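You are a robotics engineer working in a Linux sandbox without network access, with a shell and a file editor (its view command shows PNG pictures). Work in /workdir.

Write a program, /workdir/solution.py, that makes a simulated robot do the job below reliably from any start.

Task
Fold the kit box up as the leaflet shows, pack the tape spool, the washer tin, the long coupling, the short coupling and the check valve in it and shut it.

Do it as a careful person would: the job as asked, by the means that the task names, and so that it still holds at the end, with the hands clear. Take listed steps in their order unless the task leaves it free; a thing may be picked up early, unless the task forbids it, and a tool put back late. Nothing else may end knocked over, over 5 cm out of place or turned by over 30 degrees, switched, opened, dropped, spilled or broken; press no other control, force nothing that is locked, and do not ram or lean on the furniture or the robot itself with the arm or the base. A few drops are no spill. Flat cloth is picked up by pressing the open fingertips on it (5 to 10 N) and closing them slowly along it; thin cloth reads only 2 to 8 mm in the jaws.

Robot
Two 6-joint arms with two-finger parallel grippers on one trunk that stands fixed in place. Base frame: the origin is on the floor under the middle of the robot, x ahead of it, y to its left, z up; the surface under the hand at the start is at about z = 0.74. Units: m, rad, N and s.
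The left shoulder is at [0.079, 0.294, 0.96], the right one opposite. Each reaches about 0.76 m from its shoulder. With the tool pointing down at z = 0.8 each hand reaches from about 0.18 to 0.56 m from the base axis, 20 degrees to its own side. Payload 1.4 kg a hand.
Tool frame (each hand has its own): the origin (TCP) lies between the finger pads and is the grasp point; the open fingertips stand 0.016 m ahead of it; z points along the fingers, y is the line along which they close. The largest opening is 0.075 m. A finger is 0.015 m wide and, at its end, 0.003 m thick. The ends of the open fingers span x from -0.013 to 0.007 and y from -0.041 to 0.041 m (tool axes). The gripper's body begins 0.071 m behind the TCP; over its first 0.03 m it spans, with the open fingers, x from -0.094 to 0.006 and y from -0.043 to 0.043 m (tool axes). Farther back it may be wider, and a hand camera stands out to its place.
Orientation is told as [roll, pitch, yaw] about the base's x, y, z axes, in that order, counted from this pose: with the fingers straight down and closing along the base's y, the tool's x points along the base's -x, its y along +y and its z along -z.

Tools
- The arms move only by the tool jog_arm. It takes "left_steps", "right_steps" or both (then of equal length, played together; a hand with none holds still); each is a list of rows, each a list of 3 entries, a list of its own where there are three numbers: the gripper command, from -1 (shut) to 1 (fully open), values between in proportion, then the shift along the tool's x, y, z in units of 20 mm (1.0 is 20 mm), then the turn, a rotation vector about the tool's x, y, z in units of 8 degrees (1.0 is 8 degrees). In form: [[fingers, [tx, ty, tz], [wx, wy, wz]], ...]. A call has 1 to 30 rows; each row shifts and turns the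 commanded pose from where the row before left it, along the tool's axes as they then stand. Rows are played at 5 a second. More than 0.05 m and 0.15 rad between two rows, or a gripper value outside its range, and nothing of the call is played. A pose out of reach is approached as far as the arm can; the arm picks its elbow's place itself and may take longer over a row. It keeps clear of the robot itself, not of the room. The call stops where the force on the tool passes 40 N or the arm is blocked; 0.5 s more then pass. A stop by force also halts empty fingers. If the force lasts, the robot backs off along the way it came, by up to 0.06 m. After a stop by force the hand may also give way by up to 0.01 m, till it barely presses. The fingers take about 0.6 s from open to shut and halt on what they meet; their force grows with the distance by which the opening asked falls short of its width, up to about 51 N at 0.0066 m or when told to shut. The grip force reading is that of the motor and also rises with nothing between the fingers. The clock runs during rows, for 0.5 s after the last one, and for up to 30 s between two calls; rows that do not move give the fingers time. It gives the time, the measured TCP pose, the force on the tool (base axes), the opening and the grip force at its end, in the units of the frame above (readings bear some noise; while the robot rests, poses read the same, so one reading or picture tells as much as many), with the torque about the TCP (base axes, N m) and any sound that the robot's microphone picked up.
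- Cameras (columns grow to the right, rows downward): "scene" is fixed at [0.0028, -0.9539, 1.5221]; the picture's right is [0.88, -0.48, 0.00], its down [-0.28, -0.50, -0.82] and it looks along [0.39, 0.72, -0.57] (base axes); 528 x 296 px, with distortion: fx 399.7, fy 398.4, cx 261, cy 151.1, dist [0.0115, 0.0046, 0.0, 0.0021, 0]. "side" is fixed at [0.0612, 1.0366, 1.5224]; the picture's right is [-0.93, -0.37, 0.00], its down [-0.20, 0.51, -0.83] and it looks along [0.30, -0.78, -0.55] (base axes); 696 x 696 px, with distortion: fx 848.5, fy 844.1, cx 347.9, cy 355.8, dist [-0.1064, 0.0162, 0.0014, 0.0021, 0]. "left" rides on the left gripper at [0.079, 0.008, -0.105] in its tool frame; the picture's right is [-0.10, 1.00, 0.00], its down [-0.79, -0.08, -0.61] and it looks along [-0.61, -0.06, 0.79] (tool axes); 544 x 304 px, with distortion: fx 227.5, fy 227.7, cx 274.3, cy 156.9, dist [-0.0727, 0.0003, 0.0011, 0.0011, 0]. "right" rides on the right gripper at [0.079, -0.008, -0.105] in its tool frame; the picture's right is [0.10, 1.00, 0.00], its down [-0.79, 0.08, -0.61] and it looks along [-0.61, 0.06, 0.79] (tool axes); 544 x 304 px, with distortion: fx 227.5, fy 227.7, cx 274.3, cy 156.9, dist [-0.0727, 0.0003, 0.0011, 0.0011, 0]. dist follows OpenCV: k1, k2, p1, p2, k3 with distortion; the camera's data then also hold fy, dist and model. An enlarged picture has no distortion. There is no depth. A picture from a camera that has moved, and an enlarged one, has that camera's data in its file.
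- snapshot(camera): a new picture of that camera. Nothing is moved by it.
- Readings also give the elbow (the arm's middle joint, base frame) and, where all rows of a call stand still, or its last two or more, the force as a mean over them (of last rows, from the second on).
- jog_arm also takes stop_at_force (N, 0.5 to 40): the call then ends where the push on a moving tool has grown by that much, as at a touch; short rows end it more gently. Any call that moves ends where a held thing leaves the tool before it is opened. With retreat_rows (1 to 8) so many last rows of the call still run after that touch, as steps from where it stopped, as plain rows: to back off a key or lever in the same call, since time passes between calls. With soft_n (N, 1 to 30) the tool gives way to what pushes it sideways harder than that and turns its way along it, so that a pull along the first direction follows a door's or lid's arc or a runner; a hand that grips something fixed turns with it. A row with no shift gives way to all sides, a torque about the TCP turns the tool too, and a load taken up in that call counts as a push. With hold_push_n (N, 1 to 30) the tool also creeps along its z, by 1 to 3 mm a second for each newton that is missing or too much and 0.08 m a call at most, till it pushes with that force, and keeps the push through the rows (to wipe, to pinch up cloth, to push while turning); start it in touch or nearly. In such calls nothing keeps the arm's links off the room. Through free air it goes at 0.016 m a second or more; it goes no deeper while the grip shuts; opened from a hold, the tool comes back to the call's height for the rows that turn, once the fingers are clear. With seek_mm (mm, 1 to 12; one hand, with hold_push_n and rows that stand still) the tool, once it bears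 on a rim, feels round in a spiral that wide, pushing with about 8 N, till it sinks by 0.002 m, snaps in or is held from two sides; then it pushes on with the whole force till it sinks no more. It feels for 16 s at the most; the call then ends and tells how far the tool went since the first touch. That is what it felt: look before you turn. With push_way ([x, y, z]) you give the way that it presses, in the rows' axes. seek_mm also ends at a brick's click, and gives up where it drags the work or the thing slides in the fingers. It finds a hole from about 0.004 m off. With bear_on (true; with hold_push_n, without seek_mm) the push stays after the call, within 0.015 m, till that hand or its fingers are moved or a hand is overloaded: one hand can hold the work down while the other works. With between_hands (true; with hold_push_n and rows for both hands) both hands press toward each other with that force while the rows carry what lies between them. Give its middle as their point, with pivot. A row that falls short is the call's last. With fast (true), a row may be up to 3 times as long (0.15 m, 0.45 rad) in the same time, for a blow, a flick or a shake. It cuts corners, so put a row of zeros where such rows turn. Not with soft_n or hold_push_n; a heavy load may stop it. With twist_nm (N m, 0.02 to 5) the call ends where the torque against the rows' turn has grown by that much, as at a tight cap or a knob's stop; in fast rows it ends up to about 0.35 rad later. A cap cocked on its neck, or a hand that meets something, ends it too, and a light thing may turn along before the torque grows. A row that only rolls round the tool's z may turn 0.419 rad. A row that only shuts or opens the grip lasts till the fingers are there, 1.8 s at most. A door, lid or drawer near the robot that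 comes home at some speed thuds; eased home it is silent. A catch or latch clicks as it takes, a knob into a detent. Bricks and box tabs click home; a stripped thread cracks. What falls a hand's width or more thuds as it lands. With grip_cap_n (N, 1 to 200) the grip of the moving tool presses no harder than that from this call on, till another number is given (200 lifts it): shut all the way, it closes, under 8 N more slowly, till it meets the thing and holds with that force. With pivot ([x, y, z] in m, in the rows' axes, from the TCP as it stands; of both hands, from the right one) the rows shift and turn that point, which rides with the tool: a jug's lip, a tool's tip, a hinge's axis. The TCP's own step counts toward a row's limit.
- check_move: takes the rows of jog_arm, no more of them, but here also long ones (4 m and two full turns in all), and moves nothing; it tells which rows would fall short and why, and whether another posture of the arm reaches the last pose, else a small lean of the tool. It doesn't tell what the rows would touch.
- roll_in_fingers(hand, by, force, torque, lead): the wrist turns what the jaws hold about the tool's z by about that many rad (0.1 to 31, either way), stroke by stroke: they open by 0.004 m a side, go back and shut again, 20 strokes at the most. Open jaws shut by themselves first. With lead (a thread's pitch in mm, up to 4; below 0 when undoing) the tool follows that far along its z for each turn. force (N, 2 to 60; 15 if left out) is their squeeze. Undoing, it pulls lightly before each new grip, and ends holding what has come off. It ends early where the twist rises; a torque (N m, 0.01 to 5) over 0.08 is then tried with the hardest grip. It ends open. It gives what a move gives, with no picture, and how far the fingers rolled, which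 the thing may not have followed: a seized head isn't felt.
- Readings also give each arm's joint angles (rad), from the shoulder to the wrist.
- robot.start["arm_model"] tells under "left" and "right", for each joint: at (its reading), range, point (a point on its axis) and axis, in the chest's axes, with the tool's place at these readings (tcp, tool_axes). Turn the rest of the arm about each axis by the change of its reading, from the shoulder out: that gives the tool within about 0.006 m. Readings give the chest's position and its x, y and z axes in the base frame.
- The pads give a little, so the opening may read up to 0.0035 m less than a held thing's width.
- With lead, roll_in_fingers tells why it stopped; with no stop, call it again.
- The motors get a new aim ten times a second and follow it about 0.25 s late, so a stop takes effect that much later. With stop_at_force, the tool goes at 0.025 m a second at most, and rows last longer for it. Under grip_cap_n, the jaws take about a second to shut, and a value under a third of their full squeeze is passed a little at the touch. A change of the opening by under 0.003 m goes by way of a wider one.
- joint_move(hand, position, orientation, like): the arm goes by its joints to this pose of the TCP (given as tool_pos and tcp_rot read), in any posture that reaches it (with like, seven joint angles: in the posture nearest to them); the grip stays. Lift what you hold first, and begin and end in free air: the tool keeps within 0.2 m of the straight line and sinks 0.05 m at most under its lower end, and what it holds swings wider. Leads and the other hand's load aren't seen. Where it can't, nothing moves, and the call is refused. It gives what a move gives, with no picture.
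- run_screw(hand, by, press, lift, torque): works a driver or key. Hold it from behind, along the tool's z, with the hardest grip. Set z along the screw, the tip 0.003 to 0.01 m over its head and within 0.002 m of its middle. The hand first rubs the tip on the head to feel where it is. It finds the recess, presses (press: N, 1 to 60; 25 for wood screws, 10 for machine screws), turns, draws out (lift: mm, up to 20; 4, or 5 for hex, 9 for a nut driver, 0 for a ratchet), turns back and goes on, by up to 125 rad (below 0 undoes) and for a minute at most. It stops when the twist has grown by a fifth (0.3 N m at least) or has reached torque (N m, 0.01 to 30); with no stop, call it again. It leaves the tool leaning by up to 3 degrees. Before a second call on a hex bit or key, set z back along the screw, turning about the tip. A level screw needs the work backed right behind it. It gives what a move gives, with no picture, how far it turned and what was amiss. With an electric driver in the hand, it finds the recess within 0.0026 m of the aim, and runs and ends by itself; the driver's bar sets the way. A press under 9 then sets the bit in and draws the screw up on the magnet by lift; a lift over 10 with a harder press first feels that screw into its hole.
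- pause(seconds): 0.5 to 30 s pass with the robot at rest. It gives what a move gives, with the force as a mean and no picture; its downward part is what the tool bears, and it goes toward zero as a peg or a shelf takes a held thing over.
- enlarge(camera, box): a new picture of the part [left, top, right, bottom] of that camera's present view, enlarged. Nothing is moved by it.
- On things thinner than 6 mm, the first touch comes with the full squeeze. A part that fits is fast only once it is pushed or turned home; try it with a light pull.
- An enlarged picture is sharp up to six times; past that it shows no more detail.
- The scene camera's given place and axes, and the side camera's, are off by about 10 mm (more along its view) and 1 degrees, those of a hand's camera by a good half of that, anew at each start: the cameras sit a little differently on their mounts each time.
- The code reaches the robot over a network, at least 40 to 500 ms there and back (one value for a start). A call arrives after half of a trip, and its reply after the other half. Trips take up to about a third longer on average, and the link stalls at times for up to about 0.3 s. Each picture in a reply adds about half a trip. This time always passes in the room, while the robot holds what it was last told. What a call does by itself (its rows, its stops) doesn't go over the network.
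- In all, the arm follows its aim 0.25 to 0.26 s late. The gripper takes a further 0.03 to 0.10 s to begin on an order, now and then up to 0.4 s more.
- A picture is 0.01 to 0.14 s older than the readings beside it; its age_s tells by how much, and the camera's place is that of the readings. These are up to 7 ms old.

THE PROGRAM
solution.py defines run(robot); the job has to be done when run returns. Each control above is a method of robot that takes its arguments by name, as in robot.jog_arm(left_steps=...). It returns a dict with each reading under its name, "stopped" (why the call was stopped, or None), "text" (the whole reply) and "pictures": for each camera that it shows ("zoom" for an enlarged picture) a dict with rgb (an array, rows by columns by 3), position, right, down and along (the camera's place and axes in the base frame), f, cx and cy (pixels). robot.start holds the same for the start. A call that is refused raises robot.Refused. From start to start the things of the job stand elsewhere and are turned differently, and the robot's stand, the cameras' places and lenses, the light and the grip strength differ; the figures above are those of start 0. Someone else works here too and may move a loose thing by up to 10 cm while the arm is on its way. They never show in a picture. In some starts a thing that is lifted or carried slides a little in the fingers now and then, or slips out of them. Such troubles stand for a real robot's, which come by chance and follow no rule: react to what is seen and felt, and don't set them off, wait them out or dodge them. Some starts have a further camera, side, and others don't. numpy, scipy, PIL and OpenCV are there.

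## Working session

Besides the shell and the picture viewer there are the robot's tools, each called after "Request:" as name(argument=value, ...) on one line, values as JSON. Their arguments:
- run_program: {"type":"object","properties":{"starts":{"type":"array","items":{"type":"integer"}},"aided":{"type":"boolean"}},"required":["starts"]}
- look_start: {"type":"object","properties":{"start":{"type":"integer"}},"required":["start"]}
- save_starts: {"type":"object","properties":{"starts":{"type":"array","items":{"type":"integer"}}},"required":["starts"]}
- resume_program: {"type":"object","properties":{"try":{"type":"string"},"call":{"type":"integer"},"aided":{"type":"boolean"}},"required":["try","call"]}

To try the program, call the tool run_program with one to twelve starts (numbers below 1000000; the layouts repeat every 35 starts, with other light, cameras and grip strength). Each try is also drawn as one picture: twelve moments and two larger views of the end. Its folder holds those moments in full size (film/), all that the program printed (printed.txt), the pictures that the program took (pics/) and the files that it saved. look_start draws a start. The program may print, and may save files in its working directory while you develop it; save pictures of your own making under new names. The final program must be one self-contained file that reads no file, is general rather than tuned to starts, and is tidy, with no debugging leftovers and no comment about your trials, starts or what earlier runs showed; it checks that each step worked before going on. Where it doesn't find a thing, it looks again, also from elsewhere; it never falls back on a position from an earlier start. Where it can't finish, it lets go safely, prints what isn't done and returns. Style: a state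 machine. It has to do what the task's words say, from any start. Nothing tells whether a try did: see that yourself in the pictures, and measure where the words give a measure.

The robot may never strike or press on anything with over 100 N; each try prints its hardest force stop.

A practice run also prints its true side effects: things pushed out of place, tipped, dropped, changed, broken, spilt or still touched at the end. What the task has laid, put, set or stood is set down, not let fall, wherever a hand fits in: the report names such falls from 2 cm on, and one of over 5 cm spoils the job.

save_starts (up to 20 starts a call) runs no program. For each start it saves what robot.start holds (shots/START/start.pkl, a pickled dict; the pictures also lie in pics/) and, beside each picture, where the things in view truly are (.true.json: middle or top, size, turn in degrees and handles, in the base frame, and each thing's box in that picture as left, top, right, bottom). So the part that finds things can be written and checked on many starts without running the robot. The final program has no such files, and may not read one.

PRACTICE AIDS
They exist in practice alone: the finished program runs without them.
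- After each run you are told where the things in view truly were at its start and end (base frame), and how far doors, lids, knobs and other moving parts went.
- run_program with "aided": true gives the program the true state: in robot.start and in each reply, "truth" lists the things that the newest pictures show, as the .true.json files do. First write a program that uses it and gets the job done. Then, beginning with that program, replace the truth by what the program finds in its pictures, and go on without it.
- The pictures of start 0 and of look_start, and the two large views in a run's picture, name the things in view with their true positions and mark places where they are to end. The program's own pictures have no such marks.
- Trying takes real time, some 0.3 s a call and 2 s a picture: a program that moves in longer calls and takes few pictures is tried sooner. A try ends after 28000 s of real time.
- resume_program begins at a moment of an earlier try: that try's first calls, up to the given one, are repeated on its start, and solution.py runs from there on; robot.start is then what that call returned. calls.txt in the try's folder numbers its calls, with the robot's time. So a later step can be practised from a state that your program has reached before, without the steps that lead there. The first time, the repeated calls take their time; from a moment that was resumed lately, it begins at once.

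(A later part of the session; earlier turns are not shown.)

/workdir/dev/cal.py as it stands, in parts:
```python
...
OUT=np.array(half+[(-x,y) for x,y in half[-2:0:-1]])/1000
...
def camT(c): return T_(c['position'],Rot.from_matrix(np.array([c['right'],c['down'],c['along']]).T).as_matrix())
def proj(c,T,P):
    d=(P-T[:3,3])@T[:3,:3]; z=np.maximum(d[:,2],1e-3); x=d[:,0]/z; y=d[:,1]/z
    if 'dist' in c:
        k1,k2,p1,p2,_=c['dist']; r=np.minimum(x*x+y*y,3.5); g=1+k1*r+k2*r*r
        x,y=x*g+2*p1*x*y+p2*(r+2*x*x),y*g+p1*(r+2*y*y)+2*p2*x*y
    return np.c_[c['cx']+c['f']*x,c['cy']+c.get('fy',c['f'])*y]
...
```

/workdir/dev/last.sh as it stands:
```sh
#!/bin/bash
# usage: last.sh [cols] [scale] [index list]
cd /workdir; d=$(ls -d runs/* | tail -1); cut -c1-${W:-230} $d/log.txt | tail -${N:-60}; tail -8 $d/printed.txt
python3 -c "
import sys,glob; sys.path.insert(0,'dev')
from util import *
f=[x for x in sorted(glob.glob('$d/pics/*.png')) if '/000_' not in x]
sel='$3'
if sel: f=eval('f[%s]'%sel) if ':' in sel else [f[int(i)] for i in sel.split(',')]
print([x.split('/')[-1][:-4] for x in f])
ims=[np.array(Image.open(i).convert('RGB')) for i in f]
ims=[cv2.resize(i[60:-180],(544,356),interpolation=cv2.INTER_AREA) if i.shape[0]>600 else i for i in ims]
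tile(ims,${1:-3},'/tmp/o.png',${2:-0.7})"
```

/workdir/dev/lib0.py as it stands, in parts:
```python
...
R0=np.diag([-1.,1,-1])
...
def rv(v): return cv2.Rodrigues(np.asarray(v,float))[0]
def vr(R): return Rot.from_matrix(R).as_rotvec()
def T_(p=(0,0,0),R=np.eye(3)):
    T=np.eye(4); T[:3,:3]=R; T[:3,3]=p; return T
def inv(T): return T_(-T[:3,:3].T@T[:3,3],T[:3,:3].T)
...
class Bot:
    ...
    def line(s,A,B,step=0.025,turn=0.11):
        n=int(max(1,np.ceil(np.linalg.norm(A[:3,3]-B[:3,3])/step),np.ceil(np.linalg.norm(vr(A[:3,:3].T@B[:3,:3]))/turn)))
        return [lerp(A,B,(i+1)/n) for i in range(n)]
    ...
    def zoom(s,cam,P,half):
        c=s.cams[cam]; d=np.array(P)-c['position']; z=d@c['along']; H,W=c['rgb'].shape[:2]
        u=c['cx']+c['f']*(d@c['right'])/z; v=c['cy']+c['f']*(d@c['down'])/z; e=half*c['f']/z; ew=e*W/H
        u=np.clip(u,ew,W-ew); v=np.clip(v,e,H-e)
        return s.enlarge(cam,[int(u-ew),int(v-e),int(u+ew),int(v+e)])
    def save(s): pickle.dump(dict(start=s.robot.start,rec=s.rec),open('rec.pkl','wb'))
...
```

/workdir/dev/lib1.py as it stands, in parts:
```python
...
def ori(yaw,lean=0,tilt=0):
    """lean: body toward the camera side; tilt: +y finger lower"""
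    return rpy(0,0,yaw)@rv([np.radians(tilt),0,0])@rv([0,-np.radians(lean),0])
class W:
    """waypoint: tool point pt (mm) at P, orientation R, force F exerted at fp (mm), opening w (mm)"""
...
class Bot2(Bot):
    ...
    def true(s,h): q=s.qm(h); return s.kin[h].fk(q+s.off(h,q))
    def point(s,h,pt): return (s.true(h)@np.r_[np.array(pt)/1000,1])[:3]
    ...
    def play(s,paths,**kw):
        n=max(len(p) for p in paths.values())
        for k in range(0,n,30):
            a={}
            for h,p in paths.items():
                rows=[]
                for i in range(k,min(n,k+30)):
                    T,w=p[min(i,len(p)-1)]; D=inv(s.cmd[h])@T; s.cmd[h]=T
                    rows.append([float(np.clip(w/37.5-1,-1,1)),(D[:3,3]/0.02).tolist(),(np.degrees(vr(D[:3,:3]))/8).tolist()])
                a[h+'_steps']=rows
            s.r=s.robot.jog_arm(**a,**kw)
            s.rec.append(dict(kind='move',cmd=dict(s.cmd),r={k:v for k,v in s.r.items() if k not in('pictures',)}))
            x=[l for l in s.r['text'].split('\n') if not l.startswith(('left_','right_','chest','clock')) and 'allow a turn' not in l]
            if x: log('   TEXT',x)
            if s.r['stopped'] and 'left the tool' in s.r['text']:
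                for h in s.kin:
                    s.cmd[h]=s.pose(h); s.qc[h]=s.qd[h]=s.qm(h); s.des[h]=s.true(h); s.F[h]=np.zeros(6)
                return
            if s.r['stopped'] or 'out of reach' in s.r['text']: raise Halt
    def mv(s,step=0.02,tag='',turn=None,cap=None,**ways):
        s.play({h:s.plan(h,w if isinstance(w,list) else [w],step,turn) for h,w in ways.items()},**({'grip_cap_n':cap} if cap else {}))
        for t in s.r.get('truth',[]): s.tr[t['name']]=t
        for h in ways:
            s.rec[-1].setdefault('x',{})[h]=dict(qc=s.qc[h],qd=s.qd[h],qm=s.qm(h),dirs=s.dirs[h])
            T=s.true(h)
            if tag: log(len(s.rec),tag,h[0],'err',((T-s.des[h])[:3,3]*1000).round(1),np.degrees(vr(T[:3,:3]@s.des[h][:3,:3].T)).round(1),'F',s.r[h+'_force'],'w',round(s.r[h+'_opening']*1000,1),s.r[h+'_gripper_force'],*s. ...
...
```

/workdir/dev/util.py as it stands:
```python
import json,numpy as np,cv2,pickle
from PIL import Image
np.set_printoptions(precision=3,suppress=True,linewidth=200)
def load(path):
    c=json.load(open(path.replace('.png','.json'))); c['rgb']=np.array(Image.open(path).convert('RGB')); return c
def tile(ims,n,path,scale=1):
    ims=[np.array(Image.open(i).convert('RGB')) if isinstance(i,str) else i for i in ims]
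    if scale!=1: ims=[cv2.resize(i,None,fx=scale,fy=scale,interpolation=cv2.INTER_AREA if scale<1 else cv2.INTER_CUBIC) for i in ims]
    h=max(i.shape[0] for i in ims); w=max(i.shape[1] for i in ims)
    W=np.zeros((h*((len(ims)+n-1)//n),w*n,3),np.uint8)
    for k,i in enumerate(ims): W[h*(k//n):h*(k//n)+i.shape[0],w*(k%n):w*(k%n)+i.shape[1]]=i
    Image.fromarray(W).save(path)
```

```bash
cd /workdir
cat > dev/e2.py <<'E'
def run(robot):
    b=Bot2(robot)
    for t in robot.start['truth']: b.tr[t['name']]=t
    B=np.array([0.3983,-0.1157,0.74]); bx=lambda x,y,z:B+np.array([x,y,z])/1000
    pic=lambda:b.zoom('side',bx(0,0,30),0.2)
    ang=lambda n='right side':b.tr['kit box '+n]['now']
    try:
        Y=0; ta=lambda w:(-1.5,-w/2,16); tb=lambda w:(-1.5,w/2,16); P=20
        O=lambda t:ori(90,0,t); X=142.2+4; w=73; t0=-5.5
        for it in range(4):
            b.mv(right=[W(bx(X,Y,30),O(t0),ta(w),w=w),W(bx(X,Y,8),O(t0),ta(w))],step=.02)
            b.mv(right=[W(bx(X,Y,0),O(t0),ta(w)),W(bx(X,Y,-2),O(t0),ta(w),F=(0,0,-P/2)),W(bx(X,Y,-3),O(t0),ta(w),F=(0,0,-P))],step=.004,tag='press')
            b.mv(right=[W(bx(X,Y,-3),O(t0+.8*i),ta(max(58,w-3.5*i)),F=(0,0,-P),fp=(0,-33+min(i,6)*10,16),w=w-3.5*i) for i in range(1,9)],cap=10,tag='roll')
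            w1=b.r['right_opening']*1000; PB=b.point('right',tb(w1))
            b.mv(right=[W(PB,O(t),tb(w1),F=(-min(5,t/4),0,-P),M=(0,-.13,0),w=w1-14) for t in range(4,45,4)],turn=.08,tag='tilt')
            b.mv(right=[W(PB,O(44),tb(w1),F=(0,0,-4),w=w1+5),W(PB+[0,0,.01],O(44),tb(w1+5),w=w1+15),W(PB+[0,0,.05],O(30),tb(w1))],tag='off')
            B[:2]=b.tr['kit box']['centre'][:2]
            if ang()>15: break
        Y=-30; RL=ori(-80,15)
        b.mv(right=[W(bx(150,Y,50),O(3),w=0),W(bx(150,Y,4),O(3))],tag='pre')
        b.mv(left=[W(bx(-50,40,60),RL,w=0),W(bx(-50,40,8),RL)])
        b.mv(left=[W(bx(-50,40,3),RL),W(bx(-50,40,-1),RL,F=(0,0,-22))],step=.004,tag='hold')
        def push(a,r=40,t=3):
            c,s_=np.cos(np.radians(a)),np.sin(np.radians(a))
            return W(bx(91.5+r*c+1.5*s_,Y,1.5+r*s_-1.5*c),ori(90,0,t),(-1.5,3,16),F=np.array([-s_,0,c])*(4 if a>35 else 0))
        b.mv(right=[push(8,50),push(22,46),push(45,42)],step=.006,tag='p45'); pic()
        for top in (75,90,105,120,135,150,165,175):
            b.mv(right=[push(a) for a in list(range(60,top,15))+[top]],step=.008,tag=f'p{top}')
            if top in(90,135,175): pic()
            b.mv(right=[push(top-8)],step=.008,tag=f'  less')
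            b.mv(right=[push(a,42) for a in range(top-15,29,-15)]+([push(10,55)] if top<100 else []),step=.015,tag=f'  rest')
        pic()
        b.mv(right=W(bx(140,Y,90),O(3)),left=W(bx(-50,30,90),RL),tag='end')
    except Halt: pass
    finally: b.save()
E
cat dev/lib0.py dev/lib1.py dev/e2.py > solution.py
```

```text
(no output)
```

Request:
run_program(starts=[13], aided=true)

```text
start 13: the program ran to its end; ended at 16 s after 4 calls; force stops 0; side effects: kit box right side is still touched; picture: runs/018_start13/film.png
truly, at the start (base frame, m): kit box middle [0.398, -0.116, 0.741], turned 0.0 degrees; tape spool middle [0.275, 0.282, 0.748], turned 92.0 degrees; kit box inside top [0.398, -0.114, 0.743], turned 0.0 degrees; washer tin middle [0.341, 0.249, 0.75], turned -176.0 degrees; long coupling middle [0.299, -0.309, 0.761], turned 121.0 degrees; short coupling middle [0.243, -0.447, 0.754], turned 141.0 degrees; check valve middle [0.304, -0.366, 0.752], turned -172.0 degrees; kit box left front ear middle [0.28, -0.217, 0.741], turned to 0.0 degrees (shut 90.0, open 0.0); kit box inner wall middle [0.397, -0.275, 0.741], turned to 0.0 degrees (shut 90.0, open 0.0); kit box wall top middle [0.397, -0.247, 0.741], turned to 0.0 degrees (shut 90.0, open 0.0); kit box front wall middle [0.397, -0.218, 0.741], turned to 0.0 degrees (shut 90.0, open 0.0); kit box left side middle [0.281, -0.115, 0.741], turned to -0.0 degrees (shut 90.0, open 0.0); kit box right front ear middle [0.515, -0.219, 0.741], turned to -0.0 degrees (shut 90.0, open 0.0); kit box lid flap middle [0.4, 0.176, 0.741], turned to 0.0 degrees (shut 90.0, open 0.0); kit box right side middle [0.515, -0.116, 0.742], turned to -0.0 degrees (shut 90.0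, open 0.0); kit box left back ear middle [0.282, -0.013, 0.741], turned to 0.0 degrees (shut 90.0, open 0.0)
truly, at the end (base frame, m): kit box middle [0.397, -0.115, 0.741], turned 0.0 degrees; tape spool middle [0.275, 0.282, 0.748], turned 92.0 degrees; kit box inside top [0.397, -0.114, 0.743], turned 0.0 degrees; washer tin middle [0.341, 0.249, 0.75], turned -176.0 degrees; long coupling middle [0.299, -0.309, 0.761], turned 121.0 degrees; short coupling middle [0.243, -0.447, 0.754], turned 141.0 degrees; check valve middle [0.304, -0.366, 0.752], turned -172.0 degrees; kit box right side middle [0.506, -0.116, 0.76], turned to 47.4 degrees (shut 90.0, open 0.0); kit box right back ear middle [0.506, -0.014, 0.76], turned to 0.1 degrees (shut 90.0, open 0.0); kit box right front ear middle [0.506, -0.218, 0.76], turned to 0.0 degrees (shut 90.0, open 0.0); kit box back wall middle [0.398, -0.013, 0.742], turned to 0.1 degrees (shut 90.0, open 0.0); kit box front wall middle [0.397, -0.218, 0.742], turned to 0.3 degrees (shut 90.0, open 0.0); kit box wall top middle [0.397, -0.247, 0.742], turned to -0.0 degrees (shut 90.0, open 0.0); kit box inner wall middle [0.397, -0.275, 0.742], turned to -0.0 degrees (shut 90.0, open 0.0); kit box right lid wing middle [0.505, 0.087, 0.742], turned to 0.1 degrees (shut 90.0, open 0.0); leaflet middle [0.679, -0.001, 0.873], turned -84.0 degrees
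truly, parts that move: kit box left front ear turns from 90 (shut) to 0 (open) degrees: 0 at the start, 0 to 0 on the way, 0 at the end; kit box inner wall turns from 90 (shut) to 0 (open) degrees: 0 at the start, 0 to 0 on the way, -0 at the end; kit box wall top turns from 90 (shut) to 0 (open) degrees: 0 at the start, 0 to 0 on the way, -0 at the end; kit box front wall turns from 90 (shut) to 0 (open) degrees: 0 at the start, 0 to 0.3 on the way, 0.3 at the end; kit box left side turns from 90 (shut) to 0 (open) degrees: -0 at the start, -0 to -0 on the way, -0 at the end; kit box right front ear turns from 90 (shut) to 0 (open) degrees: -0 at the start, -0 to -0 on the way, 0 at the end; kit box lid flap turns from 90 (shut) to 0 (open) degrees: 0 at the start, 0 to 0 on the way, 0 at the end; kit box right side turns from 90 (shut) to 0 (open) degrees: -0 at the start, -0 to 47.4 on the way, 47.4 at the end
```

```bash
cd /workdir; W=170 bash dev/last.sh 3 0.7
```

```text
2 press r err [-5.1  1.4 -4.5] [-0.3  1.1  0.2] F [0.2, -0.5, 19.7] w 74.9 0.1  [[0.398, -0.116, 0.741, 0.0, 0]]
3 roll r err [-3.9  1.6 -0.5] [ 0.3  0.9 -0.1] F [2.1, 0.3, 19.6] w 49.6 11.7 right side=3.3 [[0.398, -0.115, 0.741, 0.0, 0]]
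   TEXT ['stops so far: 1', 'stopped in row 13 (right hand): the arm was blocked; the commanded pose is now the measured one']
[]Traceback (most recent call last):
  File "<string>", line 10, in <module>
    tile(ims,3,'/tmp/o.png',0.7)
    ~~~~^^^^^^^^^^^^^^^^^^^^^^^^
  File "/workdir/dev/util.py", line 9, in tile
    h=max(i.shape[0] for i in ims); w=max(i.shape[1] for i in ims)
ValueError: max() iterable argument is empty
```

```bash
cd /workdir; cat > dev/offs.py <<'E'
import os,sys; os.chdir('/tmp'); exec(open('/workdir/dev/lib0.py').read()); os.chdir('/workdir')
import glob
for d in sorted(glob.glob('runs/01[3-9]*')):
    rec=pickle.load(open(d+'/rec.pkl','rb'))['rec']; out=[]
    for e in rec:
        if e['kind']!='move': continue
        r=e['r']; h='right'; T=T_(r[h+'_tool_pos'],Rot.from_euler('xyz',r[h+'_tcp_rot']).as_matrix()@R0); D=inv(T)@e['cmd'][h]
        out.append((round(np.linalg.norm(D[:3,3])*1000),round(float(np.linalg.norm(vr(D[:3,:3]))),2),r['stopped'] and r['stopped'][:20]))
    print(d,sorted(out,key=lambda x:-x[0])[:4])
E
python3 dev/offs.py
```

```text
runs/013_start13 [(94, 0.1, 'stopped in row 4 (ri'), (71, 0.2, None), (61, 0.09, None), (51, 0.11, None)]
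runs/014_start13 [(91, 0.28, None), (91, 0.28, None), (86, 0.25, None), (86, 0.25, None)]
runs/015_start13 [(53, 0.1, None), (52, 0.09, None), (52, 0.09, None), (47, 0.15, None)]
runs/016_start13 [(88, 0.21, None), (88, 0.22, None), (87, 0.2, None), (87, 0.21, None)]
runs/017_start13 [(106, 0.32, None), (87, 0.19, None), (64, 0.07, None), (20, 0.03, None)]
runs/018_start13 [(162, 0.5, 'stopped in row 13 (r'), (86, 0.19, None), (64, 0.08, None), (18, 0.04, None)]
```

```bash
cd /workdir
python3 - <<'E'
s=open('dev/e2.py').read()
s=s.replace("F=(-min(5,t/4),0,-P),M=(0,-.13,0),w=w1-14) for t in range(4,45,4)],turn=.08,tag='tilt')","F=(-min(3,t/6),0,-(19-t/9)),M=(0,-.13,0),w=w1-14) for t in range(4,45,4)],turn=.08,cap=8,tag='tilt')")
open('dev/e2.py','w').write(s)
E
cat dev/lib0.py dev/lib1.py dev/e2.py > solution.py
```

```text
(no output)
```

Request:
run_program(starts=[13], aided=true)

```text
start 13: the program ran to its end; ended at 41 s after 12 calls; force stops 0; side effects: kit box right side is still touched; picture: runs/019_start13/film.png
truly, at the start (base frame, m): kit box middle [0.398, -0.116, 0.741], turned 0.0 degrees; tape spool middle [0.275, 0.282, 0.748], turned 92.0 degrees; kit box inside top [0.398, -0.114, 0.743], turned 0.0 degrees; washer tin middle [0.341, 0.249, 0.75], turned -176.0 degrees; long coupling middle [0.299, -0.309, 0.761], turned 121.0 degrees; short coupling middle [0.243, -0.447, 0.754], turned 141.0 degrees; check valve middle [0.304, -0.366, 0.752], turned -172.0 degrees; kit box left front ear middle [0.28, -0.217, 0.741], turned to 0.0 degrees (shut 90.0, open 0.0); kit box inner wall middle [0.397, -0.275, 0.741], turned to 0.0 degrees (shut 90.0, open 0.0); kit box wall top middle [0.397, -0.247, 0.741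], turned to 0.0 degrees (shut 90.0, open 0.0); kit box front wall middle [0.397, -0.218, 0.741], turned to 0.0 degrees (shut 90.0, open 0.0); kit box left side middle [0.281, -0.115, 0.741], turned to -0.0 degrees (shut 90.0, open 0.0); kit box right front ear middle [0.515, -0.219, 0.741], turned to -0.0 degrees (shut 90.0, open 0.0); kit box lid flap middle [0.4, 0.176, 0.741], turned to 0.0 degrees (shut 90.0, open 0.0); kit box right side middle [0.515, -0.116, 0.742], turned to -0.0 degrees (shut 90.0, open 0.0); kit box left back ear middle [0.282, -0.013, 0.741], turned to 0.0 degrees (shut 90.0, open 0.0)
truly, at the end (base frame, m): kit box middle [0.406, -0.12, 0.744], turned 2.0 degrees; tape spool middle [0.275, 0.282, 0.748], turned 92.0 degrees; kit box inside top [0.406, -0.118, 0.745], turned 2.0 degrees; washer tin middle [0.341, 0.249, 0.75], turned -176.0 degrees; long coupling middle [0.299, -0.309, 0.761], turned 121.0 degrees; short coupling middle [0.243, -0.447, 0.754], turned 141.0 degrees; check valve middle [0.304, -0.366, 0.752], turned -172.0 degrees; kit box right side middle [0.523, -0.116, 0.744], turned to 7.3 degrees (shut 90.0, open 0.0); kit box right front ear middle [0.526, -0.218, 0.744], turned to -0.0 degrees (shut 90.0, open 0.0); kit box left back ear middle [0.286, -0.022, 0.747], turned to 0.1 degrees (shut 90.0, open 0.0); kit box back wall middle [0.402, -0.018, 0.744], turned to 0.4 degrees (shut 90.0, open 0.0); kit box left side middle [0.289, -0.124, 0.747], turned to -0.0 degrees (shut 90.0, open 0.0); kit box right back ear middle [0.519, -0.014, 0.744], turned to 0.2 degrees (shut 90.0, open 0.0); kit box left lid wing middle [0.293, 0.079, 0.747], turned to -0.0 degrees (shut 90.0, open 0.0); kit box lid middle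 [0.399, 0.079, 0.745], turned to -0.1 degrees (shut 90.0, open 0.0); kit box front wall middle [0.409, -0.222, 0.744], turned to 0.1 degrees (shut 90.0, open 0.0)
truly, parts that move: kit box left front ear turns from 90 (shut) to 0 (open) degrees: 0 at the start, 0 to 0 on the way, 0 at the end; kit box inner wall turns from 90 (shut) to 0 (open) degrees: 0 at the start, 0 to 0 on the way, -0 at the end; kit box wall top turns from 90 (shut) to 0 (open) degrees: 0 at the start, 0 to 0 on the way, -0 at the end; kit box front wall turns from 90 (shut) to 0 (open) degrees: 0 at the start, 0 to 0.1 on the way, 0.1 at the end; kit box left side turns from 90 (shut) to 0 (open) degrees: -0 at the start, -0 to -0 on the way, -0 at the end; kit box right front ear turns from 90 (shut) to 0 (open) degrees: -0 at the start, -0 to -0 on the way, -0 at the end; kit box lid flap turns from 90 (shut) to 0 (open) degrees: 0 at the start, 0 to 0 on the way, 0 at the end; kit box right side turns from 90 (shut) to 0 (open) degrees: -0 at the start, -0 to 48.5 on the way, 7.3 at the end
```

```bash
cd /workdir; W=170 bash dev/last.sh 3 0.7
```

```text
2 press r err [-5.9  1.1 -4.5] [-0.3  1.2  0.1] F [-1.6, -1.6, 20.2] w 74.9 0.1  [[0.398, -0.116, 0.741, 0.0, 0]]
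3 roll r err [-4.9  0.7 -0.6] [ 0.1  1.3 -0.1] F [6.4, 2.8, 20.0] w 54.1 7.1 right side=2.6 [[0.398, -0.116, 0.741, 0.0, 0]]
4 tilt r err [-8.8  0.8 -5.8] [-0.1  1.8  0.8] F [0.9, 1.1, 16.5] w 38.4 0.2 right side=2.5 [[0.398, -0.116, 0.741, 0.0, 0]]
5 off r err [1.4 0.8 1. ] [ 0.1 -0.7  0. ] F [-0.3, -0.7, -3.1] w 68.5 0.0 right side=2.5 [[0.398, -0.116, 0.741, 0.0, 0]]
7 press r err [-3.4 -0.2 -4.9] [ 0.1  1.  -0.2] F [1.2, 0.5, 19.5] w 72.6 0.1 right side=2.5 [[0.398, -0.116, 0.741, 0.0, 0]]
8 roll r err [-3.7  1.7 -0.5] [0.5 0.8 0. ] F [5.3, 2.9, 19.0] w 51.8 8.4 right side=5.2 [[0.398, -0.116, 0.741, 0.0, 0]]
9 tilt r err [-6.   0.7 -2.6] [-0.4  1.5  0.3] F [1.1, 0.7, 16.6] w 47.4 6.4 right side=48.5 [[0.397, -0.116, 0.741, 0.0, 0]]
10 off r err [4.4 1.3 0.9] [ 0.1 -1.  -0.1] F [0.0, 0.5, -3.1] w 66.6 0.0 right side=19.0 [[0.396, -0.115, 0.741, 0.0, 0]]
11 pre r err [-0.4 -3.6  1. ] [-0.3  0.5 -0.2] F [-4.5, -2.2, 3.4] w 29.4 0.1 right side=8.0 [[0.397, -0.116, 0.743, 0.0, 1]]
   TEXT ['left hand out of reach, approached as far as the arm can: row 25 (row 25: the arm would meet the other arm; short by 0.009 m and 0.035 rad)']
[]Traceback (most recent call last):
  File "<string>", line 10, in <module>
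    tile(ims,3,'/tmp/o.png',0.7)
    ~~~~^^^^^^^^^^^^^^^^^^^^^^^^
  File "/workdir/dev/util.py", line 9, in tile
    h=max(i.shape[0] for i in ims); w=max(i.shape[1] for i in ims)
ValueError: max() iterable argument is empty
```

```bash
cd /workdir; python3 - <<'E'
s=open('dev/e2.py').read()
s=s.replace("Y=-30; RL=ori(-80,15)\n","Y=-50; RL=ori(-80,28)\n        b.mv(right=[W(bx(150,Y,60),O(3),w=0)]*2,cap=200)\n").replace("bx(-50,40,","bx(-30,62,").replace("bx(-50,30,","bx(-30,62,")
open('dev/e2.py','w').write(s)
E
cat dev/lib0.py dev/lib1.py dev/e2.py > solution.py
```

```text
(no output)
```

Request:
run_program(starts=[13], aided=true)

```text
start 13: the program ran to its end; ended at 136 s after 50 calls; force stops 0; side effects: none; picture: runs/020_start13/film.png
truly, at the start (base frame, m): kit box middle [0.398, -0.116, 0.741], turned 0.0 degrees; tape spool middle [0.275, 0.282, 0.748], turned 92.0 degrees; kit box inside top [0.398, -0.114, 0.743], turned 0.0 degrees; washer tin middle [0.341, 0.249, 0.75], turned -176.0 degrees; long coupling middle [0.299, -0.309, 0.761], turned 121.0 degrees; short coupling middle [0.243, -0.447, 0.754], turned 141.0 degrees; check valve middle [0.304, -0.366, 0.752], turned -172.0 degrees; kit box left front ear middle [0.28, -0.217, 0.741], turned to 0.0 degrees (shut 90.0, open 0.0); kit box inner wall middle [0.397, -0.275, 0.741], turned to 0.0 degrees (shut 90.0, open 0.0); kit box wall top middle [0.397, -0.247, 0.741], turned to 0.0 degrees (shut 90.0, open 0.0); kit box front wall middle [0.397, -0.218, 0.741], turned to 0.0 degrees (shut 90.0, open 0.0); kit box left side middle [0.281, -0.115, 0.741], turned to -0.0 degrees (shut 90.0, open 0.0); kit box right front ear middle [0.515, -0.219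, 0.741], turned to -0.0 degrees (shut 90.0, open 0.0); kit box lid flap middle [0.4, 0.176, 0.741], turned to 0.0 degrees (shut 90.0, open 0.0); kit box right side middle [0.515, -0.116, 0.742], turned to -0.0 degrees (shut 90.0, open 0.0); kit box left back ear middle [0.282, -0.013, 0.741], turned to 0.0 degrees (shut 90.0, open 0.0)
truly, at the end (base frame, m): kit box middle [0.39, -0.112, 0.742], turned -1.0 degrees; tape spool middle [0.275, 0.282, 0.748], turned 92.0 degrees; kit box inside top [0.39, -0.11, 0.743], turned -1.0 degrees; washer tin middle [0.341, 0.249, 0.75], turned -176.0 degrees; long coupling middle [0.297, -0.311, 0.761], turned 122.0 degrees; short coupling middle [0.243, -0.447, 0.754], turned 141.0 degrees; check valve middle [0.304, -0.366, 0.752], turned -172.0 degrees; kit box right side middle [0.486, -0.114, 0.767], turned to 80.0 degrees (shut 90.0, open 0.0); kit box right front ear middle [0.484, -0.216, 0.767], turned to -1.3 degrees (shut 90.0, open 0.0); kit box back wall middle [0.392, -0.009, 0.742], turned to -0.0 degrees (shut 90.0, open 0.0); kit box right back ear middle [0.489, -0.012, 0.767], turned to -1.3 degrees (shut 90.0, open 0.0); kit box left back ear middle [0.275, -0.007, 0.742], turned to 0.2 degrees (shut 90.0, open 0.0); kit box left side middle [0.273, -0.109, 0.742], turned to 0.2 degrees (shut 90.0, open 0.0); kit box lid middle [0.395, 0.088, 0.742], turned to -0.0 degrees (shut 90.0, open 0.0); kit box front wall middle [0.388, -0.214, 0.742], turned to 0.1 degrees (shut 90.0, open 0.0); leaflet middle [0.679, -0.001, 0.873], turned -84.0 degrees
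truly, parts that move: kit box left front ear turns from 90 (shut) to 0 (open) degrees: 0 at the start, 0 to 0 on the way, 0 at the end; kit box inner wall turns from 90 (shut) to 0 (open) degrees: 0 at the start, 0 to 0 on the way, -0 at the end; kit box wall top turns from 90 (shut) to 0 (open) degrees: 0 at the start, 0 to 0 on the way, -0 at the end; kit box front wall turns from 90 (shut) to 0 (open) degrees: 0 at the start, 0 to 0.5 on the way, 0.1 at the end; kit box left side turns from 90 (shut) to 0 (open) degrees: -0 at the start, -0 to 0.2 on the way, 0.2 at the end; kit box right front ear turns from 90 (shut) to 0 (open) degrees: -0 at the start, -2.3 to 0.4 on the way, -1.3 at the end; kit box lid flap turns from 90 (shut) to 0 (open) degrees: 0 at the start, 0 to 0 on the way, 0 at the end; kit box right side turns from 90 (shut) to 0 (open) degrees: -0 at the start, -0 to 135.3 on the way, 80 at the end
```

```bash
cd /workdir; W=170 bash dev/last.sh 3 0.7
```

```text
2 press r err [-6.9  0.4 -5.5] [-0.5  1.5  0.2] F [4.4, 1.7, 20.5] w 74.9 0.1  [[0.398, -0.116, 0.741, 0.0, 0]]
3 roll r err [-3.5  1.  -0.4] [ 0.2  0.7 -0.1] F [4.9, 2.2, 22.0] w 49.0 14.5 right side=1.2 [[0.397, -0.115, 0.741, 0.0, 0]]
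4 tilt r err [-8.3  0.6 -6. ] [-0.2  2.1  0.4] F [1.4, 1.3, 16.1] w 34.9 0.2  [[0.398, -0.115, 0.741, 0.0, 0]]
5 off r err [2.9 0.9 2.1] [ 0.3 -0.8  0. ] F [0.0, -0.6, -3.0] w 64.0 0.0  [[0.396, -0.115, 0.741, 0.0, 0]]
7 press r err [-3.2  0.8 -4.9] [0.5 1.  0.1] F [-1.7, -0.4, 19.5] w 72.6 0.1  [[0.396, -0.115, 0.741, 0.0, 0]]
8 roll r err [-3.7  3.1 -0.5] [0.7 1.1 0.1] F [5.5, 3.0, 18.7] w 52.8 11.3 right side=2.7 [[0.397, -0.115, 0.741, 0.0, 0]]
9 tilt r err [-7.9  1.6 -5.2] [-0.5  2.   0.5] F [0.5, 0.5, 16.0] w 38.7 0.2 right side=11.9 [[0.395, -0.115, 0.741, 0.0, 0]]
10 off r err [4.4 1.1 0.7] [ 0.2 -1.   0. ] F [0.1, 0.8, -3.1] w 67.8 0.0 right side=11.9 [[0.396, -0.115, 0.741, 0.0, 0]]
12 press r err [-1.9 -0.3 -5.2] [ 0.1  0.9 -0. ] F [0.8, 1.0, 19.8] w 72.6 0.1 right side=11.9 [[0.396, -0.115, 0.741, 0.0, 0]]
13 roll r err [-3.5  1.5 -0.7] [0.4 1.1 0. ] F [6.0, 2.7, 19.6] w 49.6 8.8 right side=14.5 [[0.396, -0.115, 0.741, 0.0, 0]]
14 tilt r err [-6.3  1.  -2. ] [-0.4  1.2  0.3] F [0.5, 0.6, 18.3] w 46.4 10.2 right side=59.7 [[0.396, -0.115, 0.741, 0.0, 0]]
15 off r err [ 4.2  2.2 -0.1] [ 0.2 -0.8 -0.1] F [-0.4, 0.6, -3.3] w 64.6 0.2 right side=27.0 [[0.396, -0.115, 0.741, 0.0, 0]]
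17 pre r err [-2.4 -2.9 -1.7] [-0.4  0.5 -0.1] F [-0.4, 0.0, 2.2] w 0.0 42.1 right side=27.0 [[0.396, -0.115, 0.741, 0.0, 0]]
19 hold l err [-5.9  3.4  0.3] [ 1.4  0.3 -0.4] F [-0.6, 1.6, 24.4] w 0.0 45.0 right side=27.0 [[0.396, -0.115, 0.741, 0.0, 0]]
20 p45 r err [ 0.6 -1.2  1.4] [0.1 0.  0. ] F [11.1, 1.7, -2.3] w 0.0 42.0 right side=46.8 [[0.396, -0.115, 0.741, 0.0, 0]]
22 p75 r err [ 1.3 -0.2  2.7] [ 0.4 -0.3  0. ] F [11.2, 1.0, -0.8] w 0.0 41.5 right side=70.7 [[0.396, -0.115, 0.741, 0.0, 0]]
23   less r err [-3.8 -1.5  3.1] [0.  0.9 0. ] F [-5.8, -3.5, 0.7] w 0.0 42.0 right side=70.4 [[0.396, -0.115, 0.741, 0.0, 0]]
24   rest r err [ 2.2  1.3 -0.4] [ 0.2 -0.2  0.1] F [-10.9, -4.0, 1.0] w 0.0 41.7 right side=36.6 [[0.396, -0.115, 0.741, 0.0, 0]]
25 p90 r err [-10.5  -0.2  -8.1] [ 0.1  2.5 -0.3] F [10.0, 2.2, -2.3] w 0.0 41.7 right side=100.0 [[0.396, -0.115, 0.741, -1.0, 0]]
27   less r err [-14.6  -1.7  -5.4] [-0.1  3.2 -0.4] F [-5.1, -3.0, -0.4] w 0.0 41.8 right side=97.5 [[0.396, -0.115, 0.741, -1.0, 0]]
28   rest r err [0.7 2.5 0.9] [ 0.7 -0.2  0. ] F [-11.5, -4.2, 1.0] w 0.0 41.9 right side=53.6 [[0.396, -0.115, 0.741, -1.0, 0]]
29 p105 r err [-4.7  1.5 -8.9] [ 0.7  1.6 -0.1] F [10.3, 2.1, -1.4] w 0.0 41.7 right side=105.9 [[0.396, -0.115, 0.741, -1.0, 0]]
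30   less r err [-10.2  -0.4  -4. ] [ 0.4  2.5 -0. ] F [-5.6, -3.3, -0.6] w 0.0 41.5 right side=103.2 [[0.396, -0.116, 0.741, -1.0, 0]]
31   rest r err [-7.5  1.3 -1.6] [0.1 2.1 0. ] F [-9.5, -2.9, 0.9] w 0.0 41.5 right side=58.4 [[0.396, -0.116, 0.741, -1.0, 0]]
32 p120 r err [-4.2  3.3 -7.3] [1.1 1.3 0.1] F [9.4, 2.7, 0.2] w 0.0 41.8 right side=120.9 [[0.396, -0.116, 0.741, -1.0, 0]]
33   less r err [-9.8  1.8 -5.7] [0.7 2.3 0. ] F [-5.1, -2.7, 1.9] w 0.0 41.9 right side=117.8 [[0.396, -0.116, 0.741, -1.0, 0]]
34   rest r err [-10.9  -0.4  -4.6] [ 0.1  2.7 -0.1] F [-7.4, -2.2, 0.4] w 0.0 42.6 right side=66.1 [[0.396, -0.116, 0.741, -1.0, 0]]
35 p135 r err [-3.1  3.7 -5.2] [ 1.3  1.5 -0.1] F [9.0, 2.3, 0.8] w 0.0 42.1 right side=134.6 [[0.396, -0.116, 0.741, -1.0, 0]]
37   less r err [-9.2  1.9 -8.4] [ 1.1  2.2 -0.1] F [-2.8, -2.3, 2.4] w 0.0 42.1 right side=134.5 [[0.396, -0.116, 0.741, -1.0, 0]]
38   rest r err [-11.8   0.7  -4.2] [ 0.4  2.7 -0.1] F [-8.4, -2.9, 0.7] w 0.0 41.9 right side=76.7 [[0.396, -0.116, 0.741, -1.0, 0]]
39 p150 r err [ 4.8  5.8 -0.3] [ 1.8 -0.5  0.2] F [8.0, 2.0, 2.2] w 0.0 42.2 right side=135.3 right front ear=-1.9 right back ear=-1.9 [[0.396, -0.116, 0.741, -1.0, 0]]
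40   less r err [-0.1  3.7 -4.2] [1.6 0.2 0.2] F [-3.2, -3.1, 3.5] w 0.0 42.0 right side=135.0 right front ear=-2.0 right back ear=-1.9 [[0.396, -0.116, 0.741, -1.0, 0]]
41   rest r err [-9.2  3.6 -1.5] [0.2 2.2 0. ] F [-8.5, -4.4, 1.1] w 0.0 41.6 right side=79.3 right front ear=-1.3 right back ear=-1.3 [[0.396, -0.116, 0.741, -1.0, 0]]
42 p165 r err [14.9  7.6  0.1] [ 2.2 -2.8  0.5] F [4.0, -1.1, 5.2] w 0.0 41.7 right side=135.2 right front ear=-2.3 right back ear=-2.3 [[0.396, -0.116, 0.741, -1.0, 0]]
43   less r err [12.1  5.5 -1.8] [ 1.8 -2.4  0.4] F [1.6, 0.6, 0.2] w 0.0 41.7 right side=134.9 right front ear=-2.3 right back ear=-2.3 [[0.396, -0.116, 0.741, -1.0, 0]]
44   rest r err [-8.8  0.1 -1.8] [-0.1  2.4  0. ] F [-8.6, -2.7, 0.8] w 0.0 41.3 right side=79.9 right front ear=-1.3 right back ear=-1.3 [[0.395, -0.116, 0.741, -1.0, 0]
45 p175 r err [20.6  8.9  2.1] [ 2.7 -4.2  0.3] F [3.2, -1.2, 5.5] w 0.0 42.0 right side=134.4 right front ear=-1.5 right back ear=-1.4 [[0.395, -0.116, 0.741, -1.0, 0]]
47   less r err [21.3  7.9  1.6] [ 2.5 -4.2  0.3] F [2.3, -0.2, -0.6] w 0.0 42.5 right side=125.6 right front ear=-1.4 right back ear=-1.4 [[0.395, -0.116, 0.741, -1.0, 0
48   rest r err [-10.7   1.2   5. ] [-0.1  2.9 -0.3] F [-7.6, -3.7, 0.8] w 0.0 41.9 right side=80.1 right front ear=-1.3 right back ear=-1.3 [[0.395, -0.117, 0.741, -1.0,
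50 end r err [6.5 4.7 2.2] [ 1.3 -0.8  0.1] F [-3.3, -1.3, 0.2] w 0.0 41.8 right side=80.0 right front ear=-1.3 right back ear=-1.3 [[0.39, -0.112, 0.742, -1.0, 0]]
50 end l err [ 3.2 -8.8  8.3] [-1.4 -1.4 -0.5] F [0.8, 0.7, -3.3] w 0.0 45.4 right side=80.0 right front ear=-1.3 right back ear=-1.3 [[0.39, -0.112, 0.742, -1.0, 0]]
['031_zoom', '037_zoom', '051_zoom', '064_zoom', '067_zoom']
```

```bash
cd /workdir
cat > dev/lay.py <<'E'
import sys; sys.path.insert(0,'/workdir/dev')
from cal import *
import glob
ims=[]; S=240
for s in range(20):
    st=pickle.load(open(f'shots/{s}/start.pkl','rb')); tr={}
    for f in glob.glob(f'shots/{s}/pics/*.true.json'):
        j=json.load(open(f)); 
        for t in (j if isinstance(j,list) else j['things']): tr[t['name']]=t
    ys=np.arange(0.68,-0.68,-1/S); xs=np.arange(0.95,0.05,-1/S); Y,X=np.meshgrid(ys,xs); P=np.c_[X.ravel(),Y.ravel(),np.full(X.size,.74)]
    out=np.zeros(X.shape+(3,),np.uint8)
    for cam in ('scene','side'):
        c=st['pictures'][cam]; u=proj(c,camT(c),P).reshape(X.shape+(2,)).astype('f')
        im=cv2.remap(c['rgb'],u[...,0],u[...,1],cv2.INTER_LINEAR); m=(im.sum(2)>0)&((im.sum(2)>200)|(out.sum(2)<200)); out[m]=im[m]
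    px=lambda p:(int((0.68-p[1])*S),int((0.95-p[0])*S))
    k=tr['kit box']; a=np.radians(k['yaw']); R=rv([0,0,a])[:2,:2]
    cv2.polylines(out,[np.array([px(p) for p in OUT@R.T+k['centre'][:2]])],True,(255,255,0))
    for n,col in (('tape spool',(0,0,255)),('washer tin',(255,255,255)),('long coupling',(255,0,0)),('short coupling',(255,120,0)),('check valve',(0,255,255)),('leaflet',(0,255,0))):
        if n in tr: cv2.circle(out,px(tr[n]['centre']),5,col,2)
    cv2.line(out,px((.168,.6)),px((.168,-.6)),(255,0,255)); cv2.putText(out,str(s),(3,15),0,.6,(255,0,0),2)
    print(s,k['centre'][:2],k['yaw'],tr['leaflet']['centre'][:2] if 'leaflet' in tr else None,tr.get('leaflet',{}).get('yaw'),[n for n in tr if not n.startswith('kit box') and n not in('tape spool','washer tin','long coupling','short coupling','check valve','leaflet')])
    ims.append(out)
print(tr['leaflet'])
tile(ims,5,'/tmp/o.png')
E
python3 dev/lay.py
```

```text
0 [0.442, -0.006] 0.0 None None []
1 [0.396, -0.075] -28.0 None None []
2 [0.494, 0.02] -34.0 None None []
3 [0.441, -0.128] -35.0 None None []
4 [0.431, -0.002] 2.0 None None []
5 [0.422, -0.029] -6.0 None None []
6 [0.482, -0.125] -27.0 None None []
7 [0.48, -0.018] -177.0 None None []
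8 [0.436, -0.12] 29.0 None None []
9 [0.373, -0.012] -19.0 None None []
10 [0.486, -0.128] 6.0 None None []
11 [0.432, -0.079] 6.0 None None []
12 [0.459, 0.033] 13.0 None None []
13 [0.398, -0.116] 0.0 None None []
14 [0.499, 0.012] 171.0 None None []
15 [0.453, 0.035] 158.0 None None []
16 [0.406, 0.036] -28.0 None None []
17 [0.337, -0.185] 128.0 None None []
18 [0.471, -0.105] -6.0 None None []
19 [0.48, -0.035] -23.0 None None []Traceback (most recent call last):
  File "/workdir/dev/lay.py", line 23, in <module>
    print(tr['leaflet'])
          ~~^^^^^^^^^^^
KeyError: 'leaflet'
```

View /tmp/o.png

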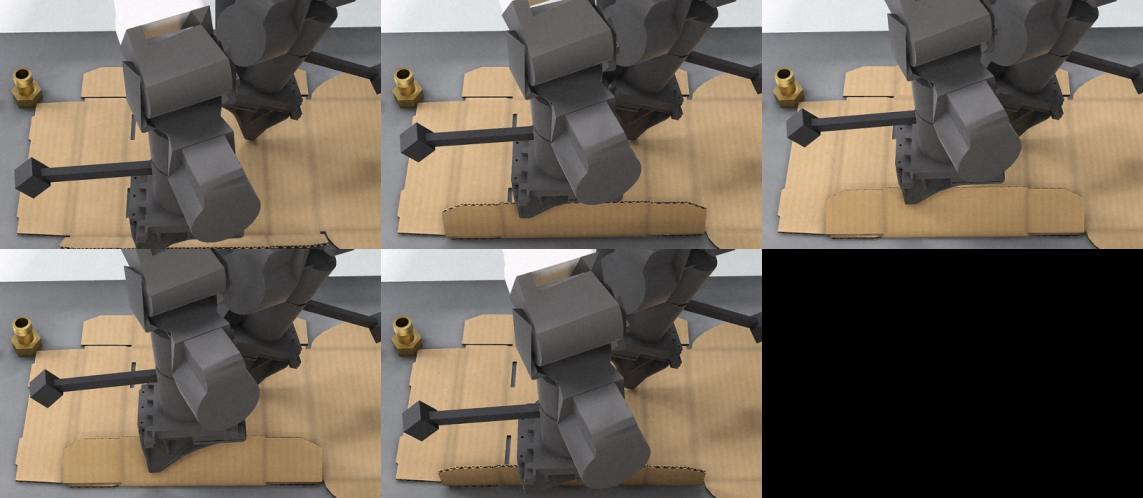

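```bash
cd /workdir; sed -i "/^print(tr\['leaflet'\])/d; /^    print(s,k/d" dev/lay.py; python3 dev/lay.py
```

```text
(no output)
```

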